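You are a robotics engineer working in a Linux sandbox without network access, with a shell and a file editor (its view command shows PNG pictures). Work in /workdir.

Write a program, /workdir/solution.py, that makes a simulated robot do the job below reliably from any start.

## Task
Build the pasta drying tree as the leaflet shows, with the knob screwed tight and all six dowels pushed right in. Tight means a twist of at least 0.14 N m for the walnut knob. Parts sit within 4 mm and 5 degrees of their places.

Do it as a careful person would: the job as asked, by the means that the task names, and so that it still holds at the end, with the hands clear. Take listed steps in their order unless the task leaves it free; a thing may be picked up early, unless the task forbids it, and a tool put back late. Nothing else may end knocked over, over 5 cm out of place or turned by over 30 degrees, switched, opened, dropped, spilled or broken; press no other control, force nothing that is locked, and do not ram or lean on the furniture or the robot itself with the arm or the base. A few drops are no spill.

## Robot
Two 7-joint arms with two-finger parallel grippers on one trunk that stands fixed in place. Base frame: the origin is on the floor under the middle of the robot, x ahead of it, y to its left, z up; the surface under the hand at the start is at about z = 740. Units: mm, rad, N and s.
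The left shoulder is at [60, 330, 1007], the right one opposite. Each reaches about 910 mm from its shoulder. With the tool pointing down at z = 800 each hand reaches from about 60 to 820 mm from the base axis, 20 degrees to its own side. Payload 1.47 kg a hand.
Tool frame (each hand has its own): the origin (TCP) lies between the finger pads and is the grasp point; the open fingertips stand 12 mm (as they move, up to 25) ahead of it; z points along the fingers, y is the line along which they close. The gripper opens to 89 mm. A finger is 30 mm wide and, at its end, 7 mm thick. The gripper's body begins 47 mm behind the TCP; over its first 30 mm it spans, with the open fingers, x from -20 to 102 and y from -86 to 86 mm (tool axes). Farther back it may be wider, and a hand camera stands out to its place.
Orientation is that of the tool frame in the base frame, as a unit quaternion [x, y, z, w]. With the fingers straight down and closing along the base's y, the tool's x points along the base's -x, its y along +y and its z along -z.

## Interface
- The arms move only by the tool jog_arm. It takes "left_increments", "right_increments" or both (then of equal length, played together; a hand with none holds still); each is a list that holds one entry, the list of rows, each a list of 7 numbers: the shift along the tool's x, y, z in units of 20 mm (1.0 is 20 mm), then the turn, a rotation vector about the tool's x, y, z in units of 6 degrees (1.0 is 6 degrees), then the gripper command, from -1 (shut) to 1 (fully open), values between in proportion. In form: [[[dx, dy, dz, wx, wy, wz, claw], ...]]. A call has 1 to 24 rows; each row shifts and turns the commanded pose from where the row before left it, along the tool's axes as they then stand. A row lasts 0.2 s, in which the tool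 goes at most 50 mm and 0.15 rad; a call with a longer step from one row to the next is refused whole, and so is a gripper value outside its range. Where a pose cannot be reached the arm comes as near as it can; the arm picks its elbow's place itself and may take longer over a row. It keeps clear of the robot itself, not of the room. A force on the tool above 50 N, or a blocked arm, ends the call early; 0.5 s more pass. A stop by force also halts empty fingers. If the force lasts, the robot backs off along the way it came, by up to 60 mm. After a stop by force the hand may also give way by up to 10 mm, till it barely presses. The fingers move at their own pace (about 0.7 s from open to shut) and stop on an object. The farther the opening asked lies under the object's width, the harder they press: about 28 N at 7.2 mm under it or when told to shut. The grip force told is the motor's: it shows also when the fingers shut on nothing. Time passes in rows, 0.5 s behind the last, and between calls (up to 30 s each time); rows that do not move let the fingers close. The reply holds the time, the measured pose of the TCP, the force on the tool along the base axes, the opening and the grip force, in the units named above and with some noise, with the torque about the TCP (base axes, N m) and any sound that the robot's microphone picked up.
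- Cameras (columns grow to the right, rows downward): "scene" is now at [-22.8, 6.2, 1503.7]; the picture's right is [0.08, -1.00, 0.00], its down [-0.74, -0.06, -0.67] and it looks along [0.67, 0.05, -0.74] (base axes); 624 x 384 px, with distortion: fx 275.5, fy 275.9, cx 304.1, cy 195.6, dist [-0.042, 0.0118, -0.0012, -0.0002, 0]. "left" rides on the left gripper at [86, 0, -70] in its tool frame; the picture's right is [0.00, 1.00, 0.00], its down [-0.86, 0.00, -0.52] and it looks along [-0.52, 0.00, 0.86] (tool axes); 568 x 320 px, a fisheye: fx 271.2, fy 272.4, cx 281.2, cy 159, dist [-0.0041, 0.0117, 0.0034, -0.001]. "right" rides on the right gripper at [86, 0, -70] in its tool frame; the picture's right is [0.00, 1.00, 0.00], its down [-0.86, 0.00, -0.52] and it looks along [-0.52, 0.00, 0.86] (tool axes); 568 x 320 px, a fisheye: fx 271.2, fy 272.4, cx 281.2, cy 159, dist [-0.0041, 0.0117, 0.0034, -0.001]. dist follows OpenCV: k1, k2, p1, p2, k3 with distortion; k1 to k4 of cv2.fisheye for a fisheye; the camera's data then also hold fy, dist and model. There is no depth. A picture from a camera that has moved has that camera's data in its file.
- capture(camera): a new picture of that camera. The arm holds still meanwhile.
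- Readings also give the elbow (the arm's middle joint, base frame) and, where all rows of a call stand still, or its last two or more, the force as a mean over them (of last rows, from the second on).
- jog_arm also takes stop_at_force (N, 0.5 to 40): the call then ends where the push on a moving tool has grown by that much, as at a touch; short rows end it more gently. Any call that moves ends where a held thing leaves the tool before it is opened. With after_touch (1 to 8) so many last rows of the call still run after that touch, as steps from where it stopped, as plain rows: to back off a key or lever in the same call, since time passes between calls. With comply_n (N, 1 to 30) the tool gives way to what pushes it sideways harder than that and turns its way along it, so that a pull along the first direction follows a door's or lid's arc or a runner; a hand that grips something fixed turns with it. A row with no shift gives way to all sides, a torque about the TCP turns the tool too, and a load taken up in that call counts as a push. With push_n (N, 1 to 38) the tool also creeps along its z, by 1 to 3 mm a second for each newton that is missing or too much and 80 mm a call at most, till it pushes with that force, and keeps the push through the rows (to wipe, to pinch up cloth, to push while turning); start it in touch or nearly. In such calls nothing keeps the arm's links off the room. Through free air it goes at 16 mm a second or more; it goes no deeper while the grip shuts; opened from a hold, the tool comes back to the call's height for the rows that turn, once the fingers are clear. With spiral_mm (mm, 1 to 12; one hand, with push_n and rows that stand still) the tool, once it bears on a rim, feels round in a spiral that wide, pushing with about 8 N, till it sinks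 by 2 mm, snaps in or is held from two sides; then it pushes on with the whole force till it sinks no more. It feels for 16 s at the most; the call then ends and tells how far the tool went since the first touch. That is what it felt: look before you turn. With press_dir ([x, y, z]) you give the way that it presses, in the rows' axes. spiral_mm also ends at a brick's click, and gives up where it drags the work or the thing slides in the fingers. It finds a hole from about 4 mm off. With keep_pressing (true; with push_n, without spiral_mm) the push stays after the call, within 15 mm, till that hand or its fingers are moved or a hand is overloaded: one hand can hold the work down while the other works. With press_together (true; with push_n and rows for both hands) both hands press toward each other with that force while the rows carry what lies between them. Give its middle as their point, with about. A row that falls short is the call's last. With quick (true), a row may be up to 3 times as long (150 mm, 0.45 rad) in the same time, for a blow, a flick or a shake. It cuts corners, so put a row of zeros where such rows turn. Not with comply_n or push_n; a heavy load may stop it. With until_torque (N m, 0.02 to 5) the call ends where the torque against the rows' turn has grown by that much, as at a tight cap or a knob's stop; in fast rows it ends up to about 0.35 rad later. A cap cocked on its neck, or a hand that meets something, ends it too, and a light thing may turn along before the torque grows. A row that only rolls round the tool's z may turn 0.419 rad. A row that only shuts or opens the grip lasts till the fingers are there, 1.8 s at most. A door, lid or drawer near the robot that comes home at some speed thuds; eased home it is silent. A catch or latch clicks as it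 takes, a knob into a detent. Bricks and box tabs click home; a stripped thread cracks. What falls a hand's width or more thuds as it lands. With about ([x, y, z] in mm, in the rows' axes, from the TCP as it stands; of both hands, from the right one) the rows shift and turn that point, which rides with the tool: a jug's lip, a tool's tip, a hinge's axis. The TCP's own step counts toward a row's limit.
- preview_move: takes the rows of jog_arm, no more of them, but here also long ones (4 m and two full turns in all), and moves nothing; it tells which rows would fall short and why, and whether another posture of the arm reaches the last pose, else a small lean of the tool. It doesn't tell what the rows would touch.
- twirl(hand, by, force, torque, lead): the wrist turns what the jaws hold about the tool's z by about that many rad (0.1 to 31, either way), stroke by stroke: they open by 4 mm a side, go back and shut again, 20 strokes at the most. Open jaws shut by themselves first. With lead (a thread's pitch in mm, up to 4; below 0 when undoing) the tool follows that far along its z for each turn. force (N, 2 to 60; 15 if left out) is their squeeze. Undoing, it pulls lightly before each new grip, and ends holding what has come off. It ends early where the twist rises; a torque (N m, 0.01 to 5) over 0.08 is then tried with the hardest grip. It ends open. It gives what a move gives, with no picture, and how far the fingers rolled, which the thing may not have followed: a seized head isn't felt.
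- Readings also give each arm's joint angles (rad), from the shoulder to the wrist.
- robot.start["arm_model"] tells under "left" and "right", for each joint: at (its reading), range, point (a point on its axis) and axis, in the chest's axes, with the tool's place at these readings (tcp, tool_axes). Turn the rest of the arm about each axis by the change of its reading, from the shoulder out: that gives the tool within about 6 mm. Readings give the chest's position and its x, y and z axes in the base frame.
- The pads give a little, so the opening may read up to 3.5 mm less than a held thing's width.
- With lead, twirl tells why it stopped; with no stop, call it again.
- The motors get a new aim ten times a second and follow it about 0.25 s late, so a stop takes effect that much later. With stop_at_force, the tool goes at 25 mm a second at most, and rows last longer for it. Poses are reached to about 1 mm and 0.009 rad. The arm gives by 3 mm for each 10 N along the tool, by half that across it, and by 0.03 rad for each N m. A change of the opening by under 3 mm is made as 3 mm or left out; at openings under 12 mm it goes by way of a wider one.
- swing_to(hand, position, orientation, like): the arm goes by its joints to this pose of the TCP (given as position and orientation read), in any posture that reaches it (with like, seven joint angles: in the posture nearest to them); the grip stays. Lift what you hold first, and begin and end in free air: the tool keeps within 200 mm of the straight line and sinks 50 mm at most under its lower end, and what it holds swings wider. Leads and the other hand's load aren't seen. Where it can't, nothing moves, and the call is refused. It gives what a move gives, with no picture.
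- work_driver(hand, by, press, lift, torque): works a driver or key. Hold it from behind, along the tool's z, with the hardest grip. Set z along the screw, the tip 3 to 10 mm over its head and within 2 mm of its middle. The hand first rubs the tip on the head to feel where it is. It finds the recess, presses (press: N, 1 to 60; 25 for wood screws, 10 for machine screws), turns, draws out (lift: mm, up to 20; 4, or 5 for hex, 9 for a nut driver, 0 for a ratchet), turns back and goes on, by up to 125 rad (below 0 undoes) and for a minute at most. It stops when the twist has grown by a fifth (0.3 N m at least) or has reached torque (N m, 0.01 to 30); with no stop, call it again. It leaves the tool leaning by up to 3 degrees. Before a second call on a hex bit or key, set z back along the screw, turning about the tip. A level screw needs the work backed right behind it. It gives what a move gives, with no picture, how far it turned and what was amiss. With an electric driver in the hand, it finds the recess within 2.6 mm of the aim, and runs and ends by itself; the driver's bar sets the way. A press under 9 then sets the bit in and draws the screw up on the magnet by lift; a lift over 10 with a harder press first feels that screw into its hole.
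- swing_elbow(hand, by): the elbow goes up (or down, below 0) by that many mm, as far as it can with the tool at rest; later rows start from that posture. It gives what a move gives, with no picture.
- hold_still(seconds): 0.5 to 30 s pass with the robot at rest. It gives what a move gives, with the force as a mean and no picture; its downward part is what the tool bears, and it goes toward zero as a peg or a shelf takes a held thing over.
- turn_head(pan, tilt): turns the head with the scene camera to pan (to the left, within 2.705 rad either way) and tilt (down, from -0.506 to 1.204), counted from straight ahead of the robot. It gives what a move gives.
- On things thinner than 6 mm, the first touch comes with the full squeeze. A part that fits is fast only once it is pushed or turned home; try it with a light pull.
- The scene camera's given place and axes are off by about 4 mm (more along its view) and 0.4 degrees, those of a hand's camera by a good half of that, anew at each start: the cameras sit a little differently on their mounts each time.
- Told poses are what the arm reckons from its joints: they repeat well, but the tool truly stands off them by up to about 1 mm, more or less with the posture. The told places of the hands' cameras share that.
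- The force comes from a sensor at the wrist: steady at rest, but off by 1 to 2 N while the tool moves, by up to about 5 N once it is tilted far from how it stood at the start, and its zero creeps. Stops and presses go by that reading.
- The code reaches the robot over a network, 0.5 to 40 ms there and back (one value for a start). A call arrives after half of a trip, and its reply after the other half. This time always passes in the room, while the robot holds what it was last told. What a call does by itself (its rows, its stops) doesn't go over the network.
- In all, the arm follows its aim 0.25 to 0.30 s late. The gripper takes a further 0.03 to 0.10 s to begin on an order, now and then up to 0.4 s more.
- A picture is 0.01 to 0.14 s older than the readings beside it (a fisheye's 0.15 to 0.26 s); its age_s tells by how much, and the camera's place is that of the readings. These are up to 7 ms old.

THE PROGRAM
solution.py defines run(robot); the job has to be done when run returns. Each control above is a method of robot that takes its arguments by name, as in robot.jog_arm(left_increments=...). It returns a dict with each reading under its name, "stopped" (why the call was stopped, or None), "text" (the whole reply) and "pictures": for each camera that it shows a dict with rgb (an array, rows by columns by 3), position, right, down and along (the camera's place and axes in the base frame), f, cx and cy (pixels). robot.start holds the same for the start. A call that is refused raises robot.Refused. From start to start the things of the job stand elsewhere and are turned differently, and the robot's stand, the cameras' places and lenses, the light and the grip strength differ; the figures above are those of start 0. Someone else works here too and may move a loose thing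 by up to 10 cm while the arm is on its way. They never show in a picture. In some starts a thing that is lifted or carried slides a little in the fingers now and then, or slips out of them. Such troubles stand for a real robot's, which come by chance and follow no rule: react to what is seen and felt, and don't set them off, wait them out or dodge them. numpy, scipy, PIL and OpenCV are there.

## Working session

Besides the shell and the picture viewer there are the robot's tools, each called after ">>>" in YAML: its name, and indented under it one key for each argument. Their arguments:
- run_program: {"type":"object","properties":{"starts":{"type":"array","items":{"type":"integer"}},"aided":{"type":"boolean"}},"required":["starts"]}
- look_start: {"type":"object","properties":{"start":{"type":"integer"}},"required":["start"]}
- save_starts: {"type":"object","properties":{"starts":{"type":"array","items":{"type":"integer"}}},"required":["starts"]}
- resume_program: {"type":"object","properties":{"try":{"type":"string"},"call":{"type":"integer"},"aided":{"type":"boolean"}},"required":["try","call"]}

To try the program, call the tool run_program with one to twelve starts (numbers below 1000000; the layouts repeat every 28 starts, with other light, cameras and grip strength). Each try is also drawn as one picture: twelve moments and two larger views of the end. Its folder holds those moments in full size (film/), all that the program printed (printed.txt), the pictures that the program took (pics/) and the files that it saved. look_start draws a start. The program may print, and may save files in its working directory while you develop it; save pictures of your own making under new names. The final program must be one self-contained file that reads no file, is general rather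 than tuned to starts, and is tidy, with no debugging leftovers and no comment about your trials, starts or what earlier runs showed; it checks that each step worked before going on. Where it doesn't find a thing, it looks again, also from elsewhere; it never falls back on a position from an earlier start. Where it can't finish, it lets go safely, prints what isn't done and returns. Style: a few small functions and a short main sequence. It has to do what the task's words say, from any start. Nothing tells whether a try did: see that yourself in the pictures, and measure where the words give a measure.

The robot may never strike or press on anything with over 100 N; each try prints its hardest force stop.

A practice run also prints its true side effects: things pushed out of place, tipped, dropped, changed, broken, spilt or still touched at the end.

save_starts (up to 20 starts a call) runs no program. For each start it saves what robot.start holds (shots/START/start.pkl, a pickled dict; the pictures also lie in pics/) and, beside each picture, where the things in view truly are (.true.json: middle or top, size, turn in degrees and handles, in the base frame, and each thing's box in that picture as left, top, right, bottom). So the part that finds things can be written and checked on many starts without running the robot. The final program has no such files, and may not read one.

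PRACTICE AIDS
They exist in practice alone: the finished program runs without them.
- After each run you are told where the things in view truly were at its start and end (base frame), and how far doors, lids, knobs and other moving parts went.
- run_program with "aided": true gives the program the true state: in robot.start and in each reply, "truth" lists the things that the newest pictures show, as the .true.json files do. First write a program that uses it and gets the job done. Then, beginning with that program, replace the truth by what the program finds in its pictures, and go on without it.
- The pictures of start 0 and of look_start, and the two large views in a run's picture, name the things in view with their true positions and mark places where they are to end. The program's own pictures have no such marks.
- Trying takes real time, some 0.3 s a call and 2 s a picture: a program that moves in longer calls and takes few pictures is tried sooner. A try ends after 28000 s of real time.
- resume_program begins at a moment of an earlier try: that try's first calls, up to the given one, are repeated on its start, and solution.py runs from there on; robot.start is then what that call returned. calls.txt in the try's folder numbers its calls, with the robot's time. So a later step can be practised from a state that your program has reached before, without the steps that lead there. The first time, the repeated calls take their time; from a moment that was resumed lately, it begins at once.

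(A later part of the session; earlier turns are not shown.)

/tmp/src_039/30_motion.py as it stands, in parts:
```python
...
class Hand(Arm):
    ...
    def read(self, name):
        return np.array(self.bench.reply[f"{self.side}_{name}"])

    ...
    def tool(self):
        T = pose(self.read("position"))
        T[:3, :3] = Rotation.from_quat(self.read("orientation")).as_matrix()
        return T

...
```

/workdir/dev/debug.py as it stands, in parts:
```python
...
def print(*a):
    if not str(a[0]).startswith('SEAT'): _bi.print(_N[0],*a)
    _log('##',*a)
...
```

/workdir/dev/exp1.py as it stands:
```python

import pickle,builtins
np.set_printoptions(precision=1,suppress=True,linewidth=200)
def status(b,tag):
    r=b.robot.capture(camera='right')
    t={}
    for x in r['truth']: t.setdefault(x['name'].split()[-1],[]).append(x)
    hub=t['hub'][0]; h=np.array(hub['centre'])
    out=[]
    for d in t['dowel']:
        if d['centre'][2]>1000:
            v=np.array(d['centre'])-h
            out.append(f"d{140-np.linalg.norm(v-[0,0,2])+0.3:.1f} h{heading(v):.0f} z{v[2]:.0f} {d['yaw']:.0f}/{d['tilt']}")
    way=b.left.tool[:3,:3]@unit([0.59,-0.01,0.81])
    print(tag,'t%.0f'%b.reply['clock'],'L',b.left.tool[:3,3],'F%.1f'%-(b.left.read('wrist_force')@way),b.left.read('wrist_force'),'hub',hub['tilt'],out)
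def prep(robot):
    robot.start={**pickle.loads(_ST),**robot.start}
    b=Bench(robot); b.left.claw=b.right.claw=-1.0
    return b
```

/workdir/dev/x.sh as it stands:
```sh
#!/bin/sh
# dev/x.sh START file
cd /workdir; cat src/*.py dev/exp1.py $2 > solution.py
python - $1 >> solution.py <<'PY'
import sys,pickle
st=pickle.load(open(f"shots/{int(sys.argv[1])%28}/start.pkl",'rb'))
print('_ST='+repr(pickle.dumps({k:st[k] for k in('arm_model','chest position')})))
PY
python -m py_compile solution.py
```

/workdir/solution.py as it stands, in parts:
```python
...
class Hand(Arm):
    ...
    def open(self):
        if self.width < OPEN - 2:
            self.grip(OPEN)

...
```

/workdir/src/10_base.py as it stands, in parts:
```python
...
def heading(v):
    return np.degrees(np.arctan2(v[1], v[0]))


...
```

View /tmp/a.png

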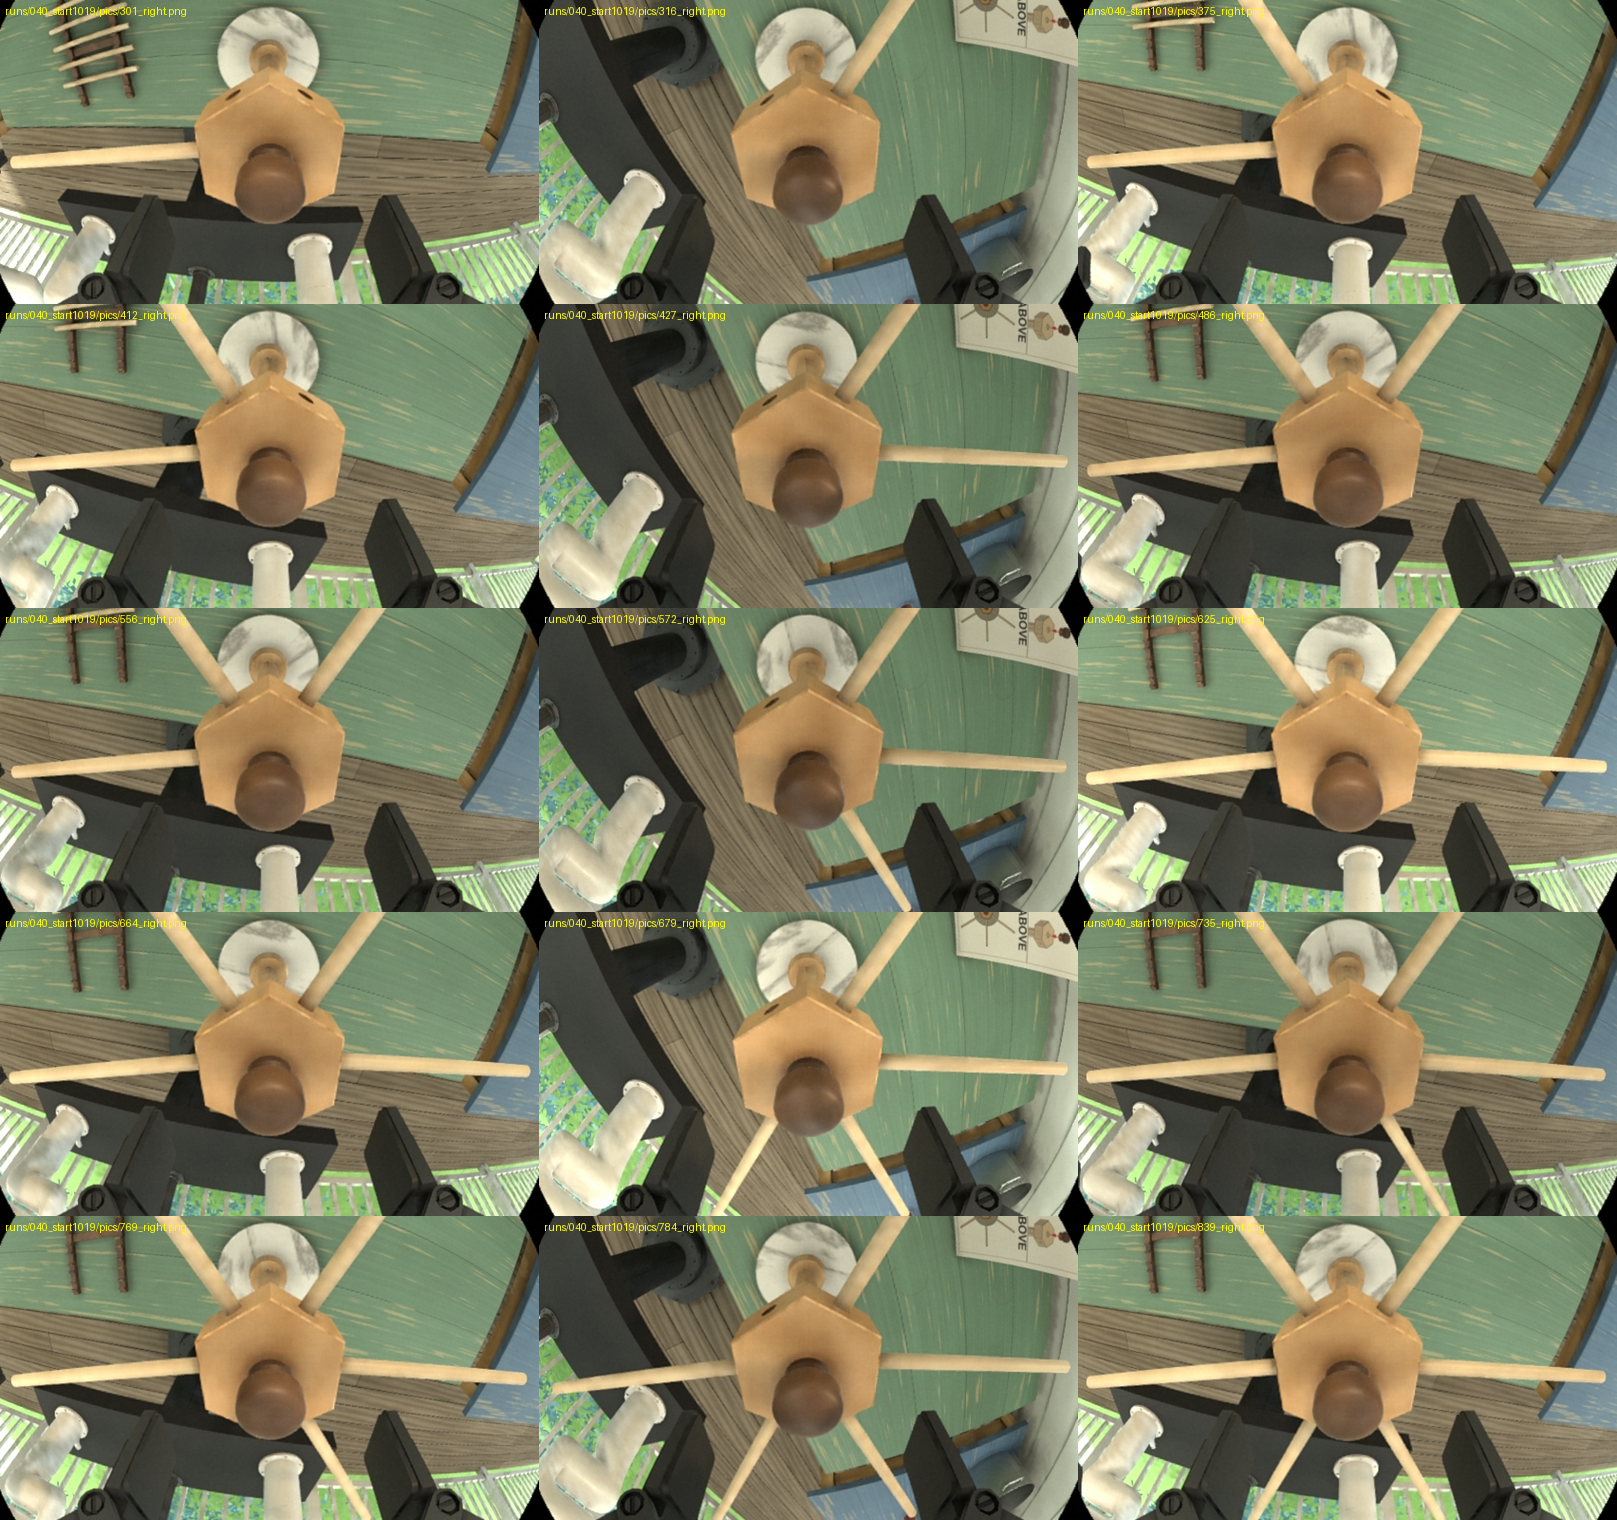

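```bash
cd /workdir && cat > dev/e12.py <<'E'
def run(robot):
    b=prep(robot)
    for cam in('scene','right'):
        r=robot.capture(camera=cam); t={}
        for x in r['truth']: t.setdefault(x['name'].split()[-1],[]).append(x)
        if 'hub' not in t: continue
        h=np.array(t['hub'][0]['centre'])
        print(cam,h,t['hub'][0]['yaw'],[f"d{140-np.linalg.norm(np.array(d['centre'])-h-[0,0,2])+0.3:.1f} h{heading(np.array(d['centre'])-h):.0f} {d['yaw']:.0f}/{d['tilt']}" for d in t['dowel'] if d['centre'][2]>1000])
E
dev/x.sh 1019 dev/e12.py;  sed -n 300,835p runs/040_start1019/calls.txt | awk '{printf "%s:%.0f:%s ",$1,$2,substr($4,1,1)}'
```

```text
300:592:h 301:592:c 302:594:j 303:594:c 304:594:c 305:596:j 306:596:c 307:596:c 308:598:j 309:599:j 310:600:j 311:602:j 312:605:j 313:606:j 314:607:j 315:608:j 316:609:j 317:610:j 318:611:j 319:612:j 320:613:j 321:614:j 322:614:j 323:616:j 324:616:j 325:617:j 326:618:j 327:620:j 328:622:j 329:624:j 330:625:j 331:626:s 332:628:s 333:629:s 334:630:h 335:630:c 336:632:j 337:633:j 338:635:j 339:636:j 340:638:j 341:639:s 342:640:h 343:640:c 344:642:j 345:643:s 346:645:s 347:646:s 348:648:s 349:649:h 350:651:j 351:652:j 352:653:j 353:654:j 354:655:j 355:656:j 356:657:j 357:658:j 358:658:j 359:659:j 360:660:j 361:661:j 362:662:j 363:663:j 364:664:j 365:665:j 366:666:j 367:668:j 368:670:j 369:671:s 370:672:h 371:672:c 372:674:j 373:676:j 374:677:j 375:682:j 376:684:j 377:686:j 378:688:j 379:689:s 380:690:s 381:691:s 382:692:s 383:694:s 384:695:h 385:695:c 386:698:j 387:699:j 388:700:j 389:702:j 390:704:j 391:705:s 392:706:s 393:708:h 394:708:c 395:711:j 396:713:j 397:716:j 398:717:j 399:717:c 400:720:j 401:722:j 402:723:s 403:724:s 404:725:s 405:726:s 406:727:h 407:727:c 408:729:j 409:729:c 410:729:c 411:731:j 412:731:c 413:731:c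 414:732:j 415:734:j 416:734:j 417:735:j 418:736:j 419:737:j 420:738:j 421:739:j 422:740:j 423:741:j 424:742:j 425:743:j 426:744:j 427:745:j 428:746:j 429:747:j 430:748:j 431:748:j 432:749:j 433:750:j 434:752:j 435:754:j 436:755:j 437:757:j 438:758:s 439:759:s 440:760:s 441:761:h 442:761:c 443:764:j 444:765:j 445:766:j 446:768:j 447:770:j 448:770:s 449:772:h 450:772:c 451:774:j 452:775:s 453:776:s 454:777:s 455:778:h 456:780:j 457:781:j 458:782:j 459:783:j 460:784:j 461:785:j 462:786:j 463:787:j 464:788:j 465:789:j 466:790:j 467:791:j 468:792:j 469:793:j 470:794:j 471:794:j 472:795:j 473:796:j 474:797:j 475:799:j 476:800:j 477:802:s 478:803:s 479:804:s 480:805:h 481:805:c 482:807:j 483:808:s 484:809:s 485:810:s 486:812:s 487:813:h 488:814:j 489:816:j 490:816:j 491:818:j 492:818:j 493:819:j 494:820:j 495:821:j 496:822:j 497:823:j 498:824:j 499:825:j 500:826:j 501:827:j 502:828:j 503:829:j 504:830:j 505:830:j 506:832:j 507:834:j 508:835:j 509:836:s 510:837:h 511:837:c 512:840:j 513:841:j 514:842:j 515:844:j 516:849:j 517:851:j 518:853:j 519:854:j 520:856:s 521:857:s 522:858:s 523:859:s 524:860:s 525:861:h 526:861:c 527:864:j 528:866:j 529:867:j 530:869:j 531:871:s 532:872:s 533:873:h 534:873:c 535:876:j 536:878:j 537:880:j 538:880:c 539:882:j 540:884:j 541:885:s 542:886:s 543:887:s 544:888:h 545:888:c 546:890:j 547:890:c 548:890:c 549:892:j 550:892:c 551:892:c 552:893:j 553:894:j 554:896:j 555:897:j 556:898:j 557:898:j 558:900:j 559:900:j 560:901:j 561:902:j 562:903:j 563:904:j 564:905:j 565:906:j 566:907:j 567:908:j 568:909:j 569:910:j 570:911:j 571:913:j 572:915:j 573:916:j 574:917:s 575:918:s 576:920:s 577:921:h 578:921:c 579:923:j 580:925:j 581:927:j 582:929:j 583:930:s 584:931:h 585:931:c 586:933:j 587:934:s 588:935:s 589:936:s 590:937:s 591:938:s 592:939:h 593:941:j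 594:942:j 595:943:j 596:944:j 597:945:j 598:946:j 599:947:j 600:948:j 601:949:j 602:950:j 603:951:j 604:952:j 605:952:j 606:953:j 607:954:j 608:955:j 609:956:j 610:957:j 611:958:j 612:960:j 613:962:j 614:963:s 615:964:h 616:964:c 617:966:j 618:968:j 619:969:j 620:970:j 621:976:j 622:977:j 623:980:j 624:981:j 625:982:s 626:983:s 627:985:s 628:986:s 629:987:s 630:988:h 631:988:c 632:991:j 633:992:j 634:993:j 635:995:j 636:997:j 637:998:s 638:1000:s 639:1001:h 640:1001:c 641:1003:j 642:1004:j 643:1007:j 644:1008:j 645:1008:c 646:1011:j 647:1013:j 648:1014:s 649:1015:s 650:1017:s 651:1018:h 652:1018:c 653:1020:j 654:1020:c 655:1020:c 656:1022:j 657:1022:c 658:1022:c 659:1023:j 660:1024:j 661:1025:j 662:1026:j 663:1027:j 664:1028:j 665:1029:j 666:1030:j 667:1031:j 668:1032:j 669:1033:j 670:1034:j 671:1034:j 672:1036:j 673:1036:j 674:1037:j 675:1038:j 676:1039:j 677:1042:j 678:1043:j 679:1045:j 680:1046:j 681:1048:s 682:1049:s 683:1050:s 684:1051:h 685:1051:c 686:1054:j 687:1055:j 688:1056:j 689:1058:j 690:1059:s 691:1060:h 692:1060:c 693:1062:j 694:1064:s 695:1065:s 696:1066:s 697:1067:h 698:1069:j 699:1070:j 700:1071:j 701:1072:j 702:1072:j 703:1073:j 704:1074:j 705:1075:j 706:1076:j 707:1077:j 708:1078:j 709:1079:j 710:1080:j 711:1081:j 712:1082:j 713:1083:j 714:1084:j 715:1086:j 716:1088:j 717:1088:s 718:1089:h 719:1089:c 720:1092:j 721:1093:j 722:1095:j 723:1100:j 724:1102:j 725:1104:j 726:1105:j 727:1107:s 728:1108:s 729:1109:s 730:1110:s 731:1111:s 732:1112:h 733:1112:c 734:1115:j 735:1116:j 736:1118:j 737:1120:j 738:1122:s 739:1124:s 740:1125:h 741:1125:c 742:1127:j 743:1129:j 744:1131:j 745:1131:c 746:1133:j 747:1135:j 748:1136:s 749:1138:s 750:1139:s 751:1140:h 752:1140:c 753:1143:j 754:1143:c 755:1143:c 756:1145:j 757:1145:c 758:1145:c 759:1146:j 760:1147:j 761:1148:j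 762:1149:j 763:1150:j 764:1151:j 765:1152:j 766:1153:j 767:1154:j 768:1155:j 769:1156:j 770:1157:j 771:1158:j 772:1158:j 773:1159:j 774:1160:j 775:1161:j 776:1162:j 777:1163:j 778:1164:j 779:1166:j 780:1168:j 781:1169:j 782:1171:j 783:1172:s 784:1173:s 785:1174:s 786:1175:h 787:1175:c 788:1178:j 789:1179:j 790:1180:j 791:1182:j 792:1183:j 793:1184:s 794:1185:h 795:1185:c 796:1187:j 797:1188:s 798:1190:s 799:1191:s 800:1192:s 801:1193:s 802:1194:h 803:1196:j 804:1197:j 805:1198:j 806:1199:j 807:1200:j 808:1201:j 809:1202:j 810:1202:j 811:1203:j 812:1204:j 813:1205:j 814:1206:j 815:1207:j 816:1208:j 817:1209:j 818:1210:j 819:1211:j 820:1212:j 821:1213:j 822:1215:j 823:1216:j 824:1217:s 825:1218:s 826:1220:s 827:1221:s 828:1222:s 829:1224:s 830:1225:h 831:1226:s 832:1227:s 833:1229:s 834:1230:s 835:1232:h 
```

>>> resume_program:
  try: "040_start1019"
  call: 511
  aided: true

```text
start 1019: the program ran to its end; ended at 839 s after 2 calls; force stops 0; side effects: none; picture: runs/042_start1019/film.png
truly, at the start (base frame, mm): marble foot middle [682.0, -94.0, 772.0], turned 9.0 degrees; beech post middle [549.0, -405.0, 753.0], turned 98.0 degrees; six-sided hub middle [685.0, -339.0, 758.0], turned 51.0 degrees; birch dowel middle [499.0, 142.0, 757.0], turned 7.0 degrees; birch dowel middle [538.0, 147.0, 757.0], turned 7.0 degrees; birch dowel middle [578.0, 152.0, 757.0], turned 7.0 degrees; birch dowel middle [619.0, 157.0, 757.0], turned -173.0 degrees; birch dowel middle [657.0, 161.0, 757.0], turned 7.0 degrees; birch dowel middle [697.0, 166.0, 757.0], turned 7.0 degrees; walnut knob middle [708.0, -475.0, 758.0], turned -35.0 degrees; dowel rest middle [599.0, 154.0, 748.0], turned -83.0 degrees
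truly, at the end (base frame, mm): marble foot middle [564.0, -188.0, 772.0], turned -134.0 degrees; beech post middle [565.0, -188.0, 922.0], turned 106.0 degrees; six-sided hub middle [565.0, -188.0, 1052.0], turned -17.0 degrees; birch dowel middle [677.0, -223.0, 1061.0], turned 69.0 degrees; birch dowel middle [648.0, -111.0, 1061.0], turned -15.0 degrees; birch dowel middle [578.0, 157.0, 757.0], turned 7.0 degrees; birch dowel middle [619.0, 157.0, 757.0], turned -173.0 degrees; birch dowel middle [657.0, 161.0, 757.0], turned 7.0 degrees; birch dowel middle [697.0, 166.0, 757.0], turned 7.0 degrees; walnut knob middle [565.0, -188.0, 1088.0], turned -134.0 degrees; dowel rest middle [598.0, 154.0, 748.0], turned -83.0 degrees
scene [ 565. -188. 1052.] -17.0 ['d22.8 h-17 69/96', 'd26.9 h43 -15/96']
right [ 565. -188. 1052.] -17.0 ['d22.8 h-17 69/96', 'd26.9 h43 -15/96']
```

>>> resume_program:
  try: "040_start1019"
  call: 264
  aided: true

```text
start 1019: the program ran to its end; ended at 538 s after 2 calls; force stops 0; side effects: none; picture: runs/043_start1019/film.png
truly, at the start (base frame, mm): marble foot middle [682.0, -94.0, 772.0], turned 9.0 degrees; beech post middle [549.0, -405.0, 753.0], turned 98.0 degrees; six-sided hub middle [685.0, -339.0, 758.0], turned 51.0 degrees; birch dowel middle [499.0, 142.0, 757.0], turned 7.0 degrees; birch dowel middle [538.0, 147.0, 757.0], turned 7.0 degrees; birch dowel middle [578.0, 152.0, 757.0], turned 7.0 degrees; birch dowel middle [619.0, 157.0, 757.0], turned -173.0 degrees; birch dowel middle [657.0, 161.0, 757.0], turned 7.0 degrees; birch dowel middle [697.0, 166.0, 757.0], turned 7.0 degrees; walnut knob middle [708.0, -475.0, 758.0], turned -35.0 degrees; dowel rest middle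 [599.0, 154.0, 748.0], turned -83.0 degrees
truly, at the end (base frame, mm): marble foot middle [565.0, -190.0, 772.0], turned -30.0 degrees; beech post middle [565.0, -190.0, 922.0], turned -149.0 degrees; six-sided hub middle [565.0, -190.0, 1052.0], turned 93.0 degrees; birch dowel middle [559.0, -77.0, 1062.0], turned 32.0 degrees; birch dowel middle [538.0, 147.0, 757.0], turned 7.0 degrees; birch dowel middle [578.0, 152.0, 757.0], turned 7.0 degrees; birch dowel middle [619.0, 157.0, 757.0], turned -173.0 degrees; birch dowel middle [657.0, 161.0, 757.0], turned 7.0 degrees; birch dowel middle [697.0, 166.0, 757.0], turned 7.0 degrees; walnut knob middle [565.0, -190.0, 1088.0], turned -30.0 degrees; dowel rest middle [599.0, 154.0, 748.0], turned -83.0 degrees
scene [ 565. -190. 1052.] 93.0 ['d26.9 h93 32/96']
right [ 565. -190. 1052.] 93.0 ['d26.9 h93 32/96']
```

>>> resume_program:
  try: "040_start1019"
  call: 301
  aided: true

```text
start 1019: the program ran to its end; ended at 592 s after 2 calls; force stops 0; side effects: tree hub is still touched; tree arm2 is still touched; picture: runs/044_start1019/film.png
truly, at the start (base frame, mm): marble foot middle [682.0, -94.0, 772.0], turned 9.0 degrees; beech post middle [549.0, -405.0, 753.0], turned 98.0 degrees; six-sided hub middle [685.0, -339.0, 758.0], turned 51.0 degrees; birch dowel middle [499.0, 142.0, 757.0], turned 7.0 degrees; birch dowel middle [538.0, 147.0, 757.0], turned 7.0 degrees; birch dowel middle [578.0, 152.0, 757.0], turned 7.0 degrees; birch dowel middle [619.0, 157.0, 757.0], turned -173.0 degrees; birch dowel middle [657.0, 161.0, 757.0], turned 7.0 degrees; birch dowel middle [697.0, 166.0, 757.0], turned 7.0 degrees; walnut knob middle [708.0, -475.0, 758.0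], turned -35.0 degrees; dowel rest middle [599.0, 154.0, 748.0], turned -83.0 degrees
truly, at the end (base frame, mm): marble foot middle [564.0, -190.0, 772.0], turned -72.0 degrees; beech post middle [564.0, -191.0, 922.0], turned 167.0 degrees; six-sided hub middle [564.0, -191.0, 1052.0], turned 44.0 degrees; birch dowel middle [651.0, -112.0, 1062.0], turned 128.0 degrees; birch dowel middle [519.0, -6.0, 1076.0], turned 57.0 degrees; birch dowel middle [578.0, 152.0, 757.0], turned 7.0 degrees; birch dowel middle [619.0, 157.0, 757.0], turned -173.0 degrees; birch dowel middle [657.0, 161.0, 757.0], turned 7.0 degrees; birch dowel middle [697.0, 166.0, 757.0], turned 7.0 degrees; walnut knob middle [564.0, -191.0, 1088.0], turned -73.0 degrees; dowel rest middle [598.0, 154.0, 748.0], turned -83.0 degrees
scene [ 564. -191. 1052.] 44.0 ['d22.5 h42 128/96', 'd-51.4 h104 57/98']
right [ 564. -191. 1052.] 44.0 ['d22.5 h42 128/96', 'd-51.4 h104 57/98']
```

>>> resume_program:
  try: "040_start1019"
  call: 371
  aided: true

```text
start 1019: the program ran to its end; ended at 672 s after 2 calls; force stops 0; side effects: none; picture: runs/045_start1019/film.png
truly, at the start (base frame, mm): marble foot middle [682.0, -94.0, 772.0], turned 9.0 degrees; beech post middle [549.0, -405.0, 753.0], turned 98.0 degrees; six-sided hub middle [685.0, -339.0, 758.0], turned 51.0 degrees; birch dowel middle [499.0, 142.0, 757.0], turned 7.0 degrees; birch dowel middle [538.0, 147.0, 757.0], turned 7.0 degrees; birch dowel middle [578.0, 152.0, 757.0], turned 7.0 degrees; birch dowel middle [619.0, 157.0, 757.0], turned -173.0 degrees; birch dowel middle [657.0, 161.0, 757.0], turned 7.0 degrees; birch dowel middle [697.0, 166.0, 757.0], turned 7.0 degrees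; walnut knob middle [708.0, -475.0, 758.0], turned -35.0 degrees; dowel rest middle [599.0, 154.0, 748.0], turned -83.0 degrees
truly, at the end (base frame, mm): marble foot middle [564.0, -191.0, 772.0], turned -72.0 degrees; beech post middle [564.0, -190.0, 922.0], turned 167.0 degrees; six-sided hub middle [565.0, -190.0, 1052.0], turned 45.0 degrees; birch dowel middle [650.0, -110.0, 1061.0], turned 129.0 degrees; birch dowel middle [536.0, -81.0, 1062.0], turned 47.0 degrees; birch dowel middle [578.0, 152.0, 757.0], turned 7.0 degrees; birch dowel middle [619.0, 157.0, 757.0], turned -173.0 degrees; birch dowel middle [657.0, 161.0, 757.0], turned 7.0 degrees; birch dowel middle [697.0, 166.0, 757.0], turned 7.0 degrees; walnut knob middle [565.0, -190.0, 1088.0], turned -73.0 degrees; dowel rest middle [598.0, 154.0, 748.0], turned -83.0 degrees
scene [ 565. -190. 1052.] 45.0 ['d23.4 h43 129/96', 'd27.2 h105 47/96']
right [ 565. -190. 1052.] 45.0 ['d23.4 h43 129/96', 'd27.2 h105 47/96']
```

```bash
cd /workdir && tail -12 solution.py | cut -c1-160; md5sum /tmp/solution_039.py; sed -n 262,302p runs/040_start1019/calls.txt | tr '\n' ';'
```

```text
    robot.start={**pickle.loads(_ST),**robot.start}
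    b=Bench(robot); b.left.claw=b.right.claw=-1.0
    return b
def run(robot):
    b=prep(robot)
    for cam in('scene','right'):
        r=robot.capture(camera=cam); t={}
        for x in r['truth']: t.setdefault(x['name'].split()[-1],[]).append(x)
        if 'hub' not in t: continue
        h=np.array(t['hub'][0]['centre'])
        print(cam,h,t['hub'][0]['yaw'],[f"d{140-np.linalg.norm(np.array(d['centre'])-h-[0,0,2])+0.3:.1f} h{heading(np.array(d['centre'])-h):.0f} {d['yaw']:.0f}/
_ST=b'\x80\x04\x95\xed\x06\x00\x00\x00\x00\x00\x00}\x94(\x8c\tarm_model\x94}\x94(\x8c\x04left\x94}\x94(\x8c\x02at\x94]\x94(G?\xedA [\xc0\x1a7G\xbf\xc5\xcd\xb3|\
10d5cc65ad50c8b119064ad111be1ca3  /tmp/solution_039.py
262 537.3 s swing_to;263 538.4 s hold_still;264 538.4 s capture;265 541.0 s jog_arm;266 542.3 s jog_arm;267 543.9 s jog_arm;268 548.6 s jog_arm;269 549.9 s jog_arm;270 552.2 s jog_arm;271 553.7 s jog_arm;272 555.0 s swing_to;273 556.2 s swing_to;274 557.4 s swing_to;275 558.5 s swing_to;276 559.8 s swing_to;277 560.9 s hold_still;278 560.9 s capture;279 563.7 s jog_arm;280 565.0 s jog_arm;281 566.7 s jog_arm;282 568.7 s jog_arm;283 570.5 s swing_to;284 571.5 s swing_to;285 572.7 s hold_still;286 572.7 s capture;287 574.6 s jog_arm;288 576.2 s jog_arm;289 578.6 s jog_arm;290 578.6 s capture;291 580.2 s jog_arm;292 582.3 s jog_arm;293 584.1 s swing_to;294 585.2 s swing_to;295 586.2 s swing_to;296 588.0 s swing_to;297 589.0 s swing_to;298 590.0 s swing_to;299 591.1 s swing_to;300 592.2 s hold_still;301 592.2 s capture;302 594.3 s jog_arm;
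```

>>> resume_program:
  try: "040_start1019"
  call: 271
  aided: true

```text
start 1019: the program ran to its end; ended at 554 s after 2 calls; force stops 0; side effects: none; picture: runs/046_start1019/film.png
truly, at the start (base frame, mm): marble foot middle [682.0, -94.0, 772.0], turned 9.0 degrees; beech post middle [549.0, -405.0, 753.0], turned 98.0 degrees; six-sided hub middle [685.0, -339.0, 758.0], turned 51.0 degrees; birch dowel middle [499.0, 142.0, 757.0], turned 7.0 degrees; birch dowel middle [538.0, 147.0, 757.0], turned 7.0 degrees; birch dowel middle [578.0, 152.0, 757.0], turned 7.0 degrees; birch dowel middle [619.0, 157.0, 757.0], turned -173.0 degrees; birch dowel middle [657.0, 161.0, 757.0], turned 7.0 degrees; birch dowel middle [697.0, 166.0, 757.0], turned 7.0 degrees; walnut knob middle [708.0, -475.0, 758.0], turned -35.0 degrees; dowel rest middle [599.0, 154.0, 748.0], turned -83.0 degrees
truly, at the end (base frame, mm): marble foot middle [564.0, -190.0, 772.0], turned -72.0 degrees; beech post middle [564.0, -190.0, 922.0], turned 166.0 degrees; six-sided hub middle [564.0, -191.0, 1052.0], turned 44.0 degrees; birch dowel middle [651.0, -112.0, 1061.0], turned 128.0 degrees; birch dowel middle [538.0, 147.0, 757.0], turned 7.0 degrees; birch dowel middle [578.0, 152.0, 757.0], turned 7.0 degrees; birch dowel middle [619.0, 157.0, 757.0], turned -173.0 degrees; birch dowel middle [657.0, 161.0, 757.0], turned 7.0 degrees; birch dowel middle [697.0, 166.0, 757.0], turned 7.0 degrees; walnut knob middle [564.0, -190.0, 1088.0], turned -74.0 degrees; dowel rest middle [599.0, 154.0, 748.0], turned -83.0 degrees
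scene [ 564. -191. 1052.] 44.0 ['d22.6 h42 128/96']
right [ 564. -191. 1052.] 44.0 ['d22.6 h42 128/96']
```

>>> resume_program:
  try: "040_start1019"
  call: 282
  aided: true

```text
start 1019: the program ran to its end; ended at 569 s after 2 calls; force stops 0; side effects: tree hub is still touched; picture: runs/047_start1019/film.png
truly, at the start (base frame, mm): marble foot middle [682.0, -94.0, 772.0], turned 9.0 degrees; beech post middle [549.0, -405.0, 753.0], turned 98.0 degrees; six-sided hub middle [685.0, -339.0, 758.0], turned 51.0 degrees; birch dowel middle [499.0, 142.0, 757.0], turned 7.0 degrees; birch dowel middle [538.0, 147.0, 757.0], turned 7.0 degrees; birch dowel middle [578.0, 152.0, 757.0], turned 7.0 degrees; birch dowel middle [619.0, 157.0, 757.0], turned -173.0 degrees; birch dowel middle [657.0, 161.0, 757.0], turned 7.0 degrees; birch dowel middle [697.0, 166.0, 757.0], turned 7.0 degrees; walnut knob middle [708.0, -475.0, 758.0], turned -35.0 degrees; dowel rest middle [599.0, 154.0, 748.0], turned -83.0 degrees
truly, at the end (base frame, mm): marble foot middle [564.0, -190.0, 772.0], turned -72.0 degrees; beech post middle [564.0, -190.0, 922.0], turned 166.0 degrees; six-sided hub middle [564.0, -191.0, 1052.0], turned 44.0 degrees; birch dowel middle [651.0, -112.0, 1062.0], turned 128.0 degrees; birch dowel middle [538.0, 147.0, 757.0], turned 7.0 degrees; birch dowel middle [578.0, 152.0, 757.0], turned 7.0 degrees; birch dowel middle [619.0, 157.0, 757.0], turned -173.0 degrees; birch dowel middle [657.0, 161.0, 757.0], turned 7.0 degrees; birch dowel middle [697.0, 166.0, 757.0], turned 7.0 degrees; walnut knob middle [564.0, -190.0, 1088.0], turned -74.0 degrees; dowel rest middle [599.0, 154.0, 748.0], turned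 -83.0 degrees
scene [ 564. -191. 1052.] 44.0 ['d22.5 h42 128/96']
right [ 564. -191. 1052.] 44.0 ['d22.5 h42 128/96']
```

>>> resume_program:
  try: "040_start1019"
  call: 292
  aided: true

```text
start 1019: the program ran to its end; ended at 582 s after 2 calls; force stops 0; side effects: tree hub is still touched; tree arm2 is still touched; picture: runs/048_start1019/film.png
truly, at the start (base frame, mm): marble foot middle [682.0, -94.0, 772.0], turned 9.0 degrees; beech post middle [549.0, -405.0, 753.0], turned 98.0 degrees; six-sided hub middle [685.0, -339.0, 758.0], turned 51.0 degrees; birch dowel middle [499.0, 142.0, 757.0], turned 7.0 degrees; birch dowel middle [538.0, 147.0, 757.0], turned 7.0 degrees; birch dowel middle [578.0, 152.0, 757.0], turned 7.0 degrees; birch dowel middle [619.0, 157.0, 757.0], turned -173.0 degrees; birch dowel middle [657.0, 161.0, 757.0], turned 7.0 degrees; birch dowel middle [697.0, 166.0, 757.0], turned 7.0 degrees; walnut knob middle [708.0, -475.0, 758.0], turned -35.0 degrees; dowel rest middle [599.0, 154.0, 748.0], turned -83.0 degrees
truly, at the end (base frame, mm): marble foot middle [564.0, -190.0, 772.0], turned -72.0 degrees; beech post middle [564.0, -190.0, 922.0], turned 167.0 degrees; six-sided hub middle [564.0, -191.0, 1052.0], turned 44.0 degrees; birch dowel middle [651.0, -112.0, 1062.0], turned 128.0 degrees; birch dowel middle [538.0, 147.0, 827.0], turned 7.0 degrees; birch dowel middle [578.0, 152.0, 757.0], turned 7.0 degrees; birch dowel middle [619.0, 157.0, 757.0], turned -173.0 degrees; birch dowel middle [657.0, 161.0, 757.0], turned 7.0 degrees; birch dowel middle [697.0, 166.0, 757.0], turned 7.0 degrees; walnut knob middle [564.0, -190.0, 1088.0], turned -74.0 degrees;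 dowel rest middle [598.0, 154.0, 748.0], turned -83.0 degrees
scene [ 564. -191. 1052.] 44.0 ['d22.5 h42 128/96']
right [ 564. -191. 1052.] 44.0 ['d22.5 h42 128/96']
```

```bash
cd /workdir && cat > dev/e12.py <<'E'
def run(robot):
    b=prep(robot)
    for h in b.hands: print(h.side,h.tool[:3,3],'x',heading(h.tool[:3,0]).round(1),'z',(h.tool[:3,2]*57.3),'F',h.read('wrist_force'),'M',h.read('moment').tolist(),'w',h.width)
    print(robot.start.get('stopped'),[l for l in robot.start['text'].split('\n') if not l.startswith(('clock','left_','right_','chest','head'))])
    r=robot.capture(camera='right'); t={}
    for x in r['truth']: t.setdefault(x['name'].split()[-1],[]).append(x)
    h=np.array(t['hub'][0]['centre'])
    print(h,t['hub'][0]['yaw'],t['hub'][0]['tilt'],t['hub'][0]['foot_top_z'],[f"d{140-np.linalg.norm(np.array(d['centre'])-h-[0,0,2])+0.3:.1f} h{heading(np.array(d['centre'])-h):.0f} {d['yaw']:.0f}/{d['tilt']} {d['foot_top_z']}" for d in t['dowel'] if d['centre'][2]>1000])
E
dev/x.sh 1019 dev/e12.py
```

```text
(no output)
```

>>> resume_program:
  try: "040_start1019"
  call: 267
  aided: true

```text
start 1019: the program ran to its end; ended at 544 s after 1 calls; force stops 0; side effects: tree hub is still touched; picture: runs/049_start1019/film.png
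truly, at the start (base frame, mm): marble foot middle [682.0, -94.0, 772.0], turned 9.0 degrees; beech post middle [549.0, -405.0, 753.0], turned 98.0 degrees; six-sided hub middle [685.0, -339.0, 758.0], turned 51.0 degrees; birch dowel middle [499.0, 142.0, 757.0], turned 7.0 degrees; birch dowel middle [538.0, 147.0, 757.0], turned 7.0 degrees; birch dowel middle [578.0, 152.0, 757.0], turned 7.0 degrees; birch dowel middle [619.0, 157.0, 757.0], turned -173.0 degrees; birch dowel middle [657.0, 161.0, 757.0], turned 7.0 degrees; birch dowel middle [697.0, 166.0, 757.0], turned 7.0 degrees; walnut knob middle [708.0, -475.0, 758.0], turned -35.0 degrees; dowel rest middle [599.0, 154.0, 748.0], turned -83.0 degrees
truly, at the end (base frame, mm): marble foot middle [565.0, -190.0, 772.0], turned -30.0 degrees; beech post middle [565.0, -190.0, 922.0], turned -149.0 degrees; six-sided hub middle [565.0, -190.0, 1052.0], turned 93.0 degrees; birch dowel middle [559.0, -77.0, 1062.0], turned 33.0 degrees; birch dowel middle [538.0, 147.0, 757.0], turned 7.0 degrees; birch dowel middle [578.0, 152.0, 757.0], turned 7.0 degrees; birch dowel middle [619.0, 157.0, 757.0], turned -173.0 degrees; birch dowel middle [657.0, 161.0, 757.0], turned 7.0 degrees; birch dowel middle [697.0, 166.0, 757.0], turned 7.0 degrees; walnut knob middle [565.0, -190.0, 1088.0], turned -30.0 degrees; dowel rest middle [599.0, 154.0, 748.0], turned -83.0 degrees
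left [ 551.7   74.  1077.7] x -86.7 z [  2.3 -56.9  -6.2] F [ 0.3 -0.3  0.2] M [0.03, 0.0, 0.0] w 0.0
right [ 564.6 -189.1 1075.9] x 3.4 z [  0.5  -0.3 -57.3] F [0.5 0.2 1.6] M [-0.06, 0.04, 0.01] w 80.5
None ["right joints allow a turn about the tool's z of: [2.793, -3.316]"]
[ 565. -190. 1052.] 93.0 0 [1034.0, 1070.0] ['d26.9 h93 33/97 [1045.0, 1079.0]']
```

>>> resume_program:
  try: "040_start1019"
  call: 268
  aided: true

```text
start 1019: the program ran to its end; ended at 549 s after 1 calls; force stops 0; side effects: tree hub is still touched; picture: runs/050_start1019/film.png
truly, at the start (base frame, mm): marble foot middle [682.0, -94.0, 772.0], turned 9.0 degrees; beech post middle [549.0, -405.0, 753.0], turned 98.0 degrees; six-sided hub middle [685.0, -339.0, 758.0], turned 51.0 degrees; birch dowel middle [499.0, 142.0, 757.0], turned 7.0 degrees; birch dowel middle [538.0, 147.0, 757.0], turned 7.0 degrees; birch dowel middle [578.0, 152.0, 757.0], turned 7.0 degrees; birch dowel middle [619.0, 157.0, 757.0], turned -173.0 degrees; birch dowel middle [657.0, 161.0, 757.0], turned 7.0 degrees; birch dowel middle [697.0, 166.0, 757.0], turned 7.0 degrees; walnut knob middle [708.0, -475.0, 758.0], turned -35.0 degrees; dowel rest middle [599.0, 154.0, 748.0], turned -83.0 degrees
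truly, at the end (base frame, mm): marble foot middle [565.0, -191.0, 772.0], turned -71.0 degrees; beech post middle [565.0, -190.0, 922.0], turned 166.0 degrees; six-sided hub middle [564.0, -190.0, 1052.0], turned 39.0 degrees; birch dowel middle [657.0, -118.0, 1062.0], turned 124.0 degrees; birch dowel middle [538.0, 147.0, 757.0], turned 7.0 degrees; birch dowel middle [578.0, 152.0, 757.0], turned 7.0 degrees; birch dowel middle [619.0, 157.0, 757.0], turned -173.0 degrees; birch dowel middle [657.0, 161.0, 757.0], turned 7.0 degrees; birch dowel middle [697.0, 166.0, 757.0], turned 7.0 degrees; walnut knob middle [564.0, -190.0, 1088.0], turned -75.0 degrees; dowel rest middle [599.0, 154.0, 748.0], turned -83.0 degrees
left [ 551.9   74.  1077.6] x -86.7 z [  2.3 -56.9  -6.2] F [ 0.4 -0.5  0. ] M [0.01, 0.01, -0.01] w 0.0
right [ 564.3 -189.6 1074.4] x -55.5 z [  0.1  -0.5 -57.3] F [ 0.6 -1.1 -0.2] M [-0.06, 0.0, 0.51] w 82.8
None ["right joints allow a turn about the tool's z of: [1.745, -4.363]"]
[ 564. -190. 1052.] 39.0 0 [1034.0, 1070.0] ['d22.4 h38 124/96 [1045.0, 1079.0]']
```

>>> resume_program:
  try: "040_start1019"
  call: 269
  aided: true

```text
start 1019: the program ran to its end; ended at 550 s after 1 calls; force stops 0; side effects: tree hub is still touched; picture: runs/051_start1019/film.png
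truly, at the start (base frame, mm): marble foot middle [682.0, -94.0, 772.0], turned 9.0 degrees; beech post middle [549.0, -405.0, 753.0], turned 98.0 degrees; six-sided hub middle [685.0, -339.0, 758.0], turned 51.0 degrees; birch dowel middle [499.0, 142.0, 757.0], turned 7.0 degrees; birch dowel middle [538.0, 147.0, 757.0], turned 7.0 degrees; birch dowel middle [578.0, 152.0, 757.0], turned 7.0 degrees; birch dowel middle [619.0, 157.0, 757.0], turned -173.0 degrees; birch dowel middle [657.0, 161.0, 757.0], turned 7.0 degrees; birch dowel middle [697.0, 166.0, 757.0], turned 7.0 degrees; walnut knob middle [708.0, -475.0, 758.0], turned -35.0 degrees; dowel rest middle [599.0, 154.0, 748.0], turned -83.0 degrees
truly, at the end (base frame, mm): marble foot middle [564.0, -190.0, 772.0], turned -72.0 degrees; beech post middle [565.0, -190.0, 924.0], turned 167.0 degrees; six-sided hub middle [565.0, -190.0, 1054.0], turned 44.0 degrees; birch dowel middle [652.0, -111.0, 1063.0], turned 128.0 degrees; birch dowel middle [538.0, 147.0, 757.0], turned 7.0 degrees; birch dowel middle [578.0, 152.0, 757.0], turned 7.0 degrees; birch dowel middle [619.0, 157.0, 757.0], turned -173.0 degrees; birch dowel middle [657.0, 161.0, 757.0], turned 7.0 degrees; birch dowel middle [697.0, 166.0, 757.0], turned 7.0 degrees; walnut knob middle [565.0, -190.0, 1090.0], turned -73.0 degrees; dowel rest middle [599.0, 154.0, 748.0], turned -83.0 degrees
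left [ 551.8   74.  1077.7] x -86.7 z [  2.3 -56.9  -6.2] F [ 0.4 -0.6  0.2] M [0.03, 0.01, -0.03] w 0.0
right [ 564.7 -189.  1076.8] x -49.5 z [  0.3  -0.5 -57.3] F [ 0.   0.3 -1. ] M [-0.03, 0.01, 0.02] w 81.5
None ["right joints allow a turn about the tool's z of: [1.92, -4.189]"]
[ 565. -190. 1054.] 44.0 0 [1036.0, 1072.0] ['d22.6 h42 128/96 [1046.0, 1080.0]']
```

```bash
cd /workdir && cp /tmp/solution_039.py solution.py && C=200 dev/lt 038_start357 0 9999 | grep -n "turn_tree" | sed -n 1,16p | cut -c1-200; cat > /tmp/z.py <<'E'
import glob,re,numpy as np
np.set_printoptions(precision=1,suppress=True,linewidth=200)
rows={}
for f in sorted(glob.glob('runs/03[678]_start*/log.txt')):
    for l in open(f):
        m=re.match(r'(\d+) t\S+ jog_arm r (\S+) (\{.*?\})? *\[(.*?)\] F \[(.*?)\] M \[(.*?)\] w ([\d.]+)',l)
        if not m: continue
        w=m[2].replace('<fit_dowel','')
        if 'hub' in w or 'turn_tree' in w:
            p=np.array(m[4].split(),float);F=np.array(m[5].split(),float);M=np.array(m[6].split(','),float)
            if p[2]<1082: rows.setdefault(w,[]).append((p[2],F[2],abs(M[2]),float(m[7])))
for w,r in rows.items():
    r=np.array(r); q=lambda i: np.percentile(r[:,i],[0,5,50,95,100])
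    print(w,len(r),'z',q(0),'Fz',q(1),'Mz',q(2).round(2).tolist(),'w',q(3))
E
python /tmp/z.py
```

```text
225:226 t519/1.4 jog_arm r grip<open<hold_hub<turn_tree<fit_dowel  [ 558.9 -189.  1207.3] F [ 0.4  0.  -0.3] M [-0.03, 0.05, 0.02] w 88.8  
227:230    FIT 89 hub find<hold_hub<turn_tree<fit_dowel share 0.95 mid [ 557.5 -189.6 1051.2] moved [-0.3  0.1 -0.8] [0.  0.  2.6]
228:231 t525/1.9 jog_arm r go<hold_hub<turn_tree<fit_dowel {'stop_at_force': 6} [ 557.1 -189.4 1086.3] F [0.4 0.2 0.2] M [-0.07, 0.05, 0.03] w 88.8  
229:232 t526/1.3 jog_arm r go<hold_hub<turn_tree<fit_dowel {'stop_at_force': 6} [ 557.2 -189.5 1075. ] F [0.6 0.  0.1] M [-0.02, 0.08, 0.02] w 88.8  
230:233 t528/2.7 jog_arm r grip<hold_hub<turn_tree<fit_dowel  [ 557.4 -189.6 1075.1] F [0.4 0.2 0.4] M [-0.09, 0.1, 0.02] w 80.0  
231:234 t531/7.5 jog_arm r go<turn_tree<fit_dowel  [ 557.7 -189.7 1074.5] F [ 0.3  0.5 -3.8] M [-0.11, 0.0, 0.6] w 80.8  
232:235 t532/3.0 jog_arm r turn_tree<fit_dowel  [ 557.4 -190.1 1076.5] F [ 0.4  0.3 -2.4] M [-0.08, 0.01, 0.02] w 80.8  
233:236 t534/2.0 jog_arm r grip<release_hub<turn_tree<fit_dowel  [ 557.4 -190.1 1076.4] F [ 0.4  0.  -0.1] M [-0.03, 0.04, 0.02] w 88.8  
234:237 t536/1.2 jog_arm r go<release_hub<turn_tree<fit_dowel  [ 557.6 -189.2 1126.3] F [ 0.2  0.4 -0.2] M [-0.09, 0.02, 0.02] w 88.8  
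411:349    FIT 190 hub find<hold_hub<turn_tree<fit_dowel share 0.90 mid [ 557.7 -189.1 1051.3] moved [ 0.4  0.1 -0.7] [ 0. -0.  0.]
412:350 t671/2.5 jog_arm r go<hold_hub<turn_tree<fit_dowel {'stop_at_force': 6} [ 557.5 -189.5 1086. ] F [ 0.1 -0.4  0.4] M [0.04, 0.0, 0.02] w 88.8  
413:351 t672/1.3 jog_arm r go<hold_hub<turn_tree<fit_dowel {'stop_at_force': 6} [ 557.5 -189.5 1076.5] F [ 0.2 -0.1  0.2] M [-0.01, 0.01, 0.02] w 88.8  
414:352 t674/2.6 jog_arm r grip<hold_hub<turn_tree<fit_dowel  [ 557.5 -189.4 1076.5] F [0.2 0.  0.3] M [-0.01, 0.03, 0.02] w 80.0  
415:353 t679/12.8 jog_arm r go<turn_tree<fit_dowel  [ 557.9 -188.9 1074.4] F [-0.6 -0.4 -2.4] M [-0.03, -0.01, 0.58] w 82.4  
416:354 t681/2.7 jog_arm r turn_tree<fit_dowel  [ 558.  -189.  1077.1] F [ 0.2  0.  -2.5] M [-0.05, 0.04, 0.02] w 82.0  
417:355 t683/3.4 jog_arm r grip<release_hub<turn_tree<fit_dowel  [ 558.  -188.9 1077. ] F [ 0.1 -0.1  0.1] M [-0.02, 0.0, 0.02] w 88.8  
grip<open<find_hub_top<take<push_on 48 z [ 871.5  912.   920.8 1080.3 1080.5] Fz [-2.7 -1.2 -0.1  0.8  1.5] Mz [0.0, 0.0, 0.06, 0.27, 0.46] w [88.3 88.7 88.8 89.  89. ]
go<hold_hub<fetch_dowel 173 z [1075.1 1075.4 1076.  1076.6 1077. ] Fz [-0.8 -0.5  0.1  0.6  0.8] Mz [0.0, 0.0, 0.01, 0.03, 0.04] w [88.7 88.7 88.8 89.  89. ]
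grip<hold_hub<fetch_dowel 173 z [1075.1 1075.5 1076.1 1076.7 1076.9] Fz [-0.8 -0.5  0.1  0.8  2.8] Mz [0.0, 0.0, 0.01, 0.03, 0.04] w [79.9 79.9 80.  80.1 80.2]
go<hold_hub<push_home 182 z [1075.1 1075.3 1076.  1076.6 1077.2] Fz [-1.1 -0.5  0.1  0.6  1.1] Mz [0.0, 0.0, 0.01, 0.03, 0.05] w [88.7 88.7 88.8 89.  89. ]
grip<hold_hub<push_home 182 z [1075.1 1075.4 1076.1 1076.6 1077.1] Fz [-0.8 -0.5  0.1  2.3  3.2] Mz [0.0, 0.0, 0.01, 0.03, 0.05] w [79.9 79.9 80.  80.1 80.5]
grip<release_hub<push_home 172 z [1072.2 1073.7 1076.1 1077.3 1078.1] Fz [-1.  -0.6  0.1  0.6  0.8] Mz [0.0, 0.0, 0.01, 0.03, 0.05] w [88.7 88.7 88.8 89.  89. ]
grip<release_hub<start_dowel 151 z [1072.7 1074.5 1076.5 1077.9 1078.9] Fz [-0.8 -0.5  0.1  0.6  0.9] Mz [0.0, 0.0, 0.01, 0.03, 0.05] w [88.7 88.7 88.8 89.  89. ]
go<hold_hub<turn_tree 144 z [1075.  1075.4 1076.  1076.6 1077. ] Fz [-0.9 -0.5  0.1  0.6  0.9] Mz [0.0, 0.0, 0.01, 0.03, 0.04] w [88.7 88.7 88.8 89.  89. ]
grip<hold_hub<turn_tree 144 z [1075.1 1075.4 1076.1 1076.7 1077.1] Fz [-0.9 -0.5  0.2  2.   3.2] Mz [0.0, 0.0, 0.01, 0.03, 0.05] w [79.9 79.9 80.  80.1 80.4]
go<turn_tree 144 z [1073.9 1074.2 1074.6 1075.5 1076.2] Fz [-4.5 -3.8 -1.9  0.3  0.5] Mz [0.18, 0.37, 0.57, 0.76, 0.98] w [79.9 80.8 82.4 82.8 82.9]
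turn_tree 144 z [1074.9 1075.3 1076.7 1077.6 1078.6] Fz [-3.7 -3.4 -2.5  0.3  3. ] Mz [0.0, 0.0, 0.01, 0.03, 0.13] w [79.9 80.7 81.5 81.8 82.1]
grip<release_hub<turn_tree 144 z [1075.  1075.3 1076.  1076.8 1077. ] Fz [-0.9 -0.6  0.1  0.6  0.7] Mz [0.0, 0.0, 0.01, 0.03, 0.04] w [88.7 88.7 88.8 89.  89. ]
```

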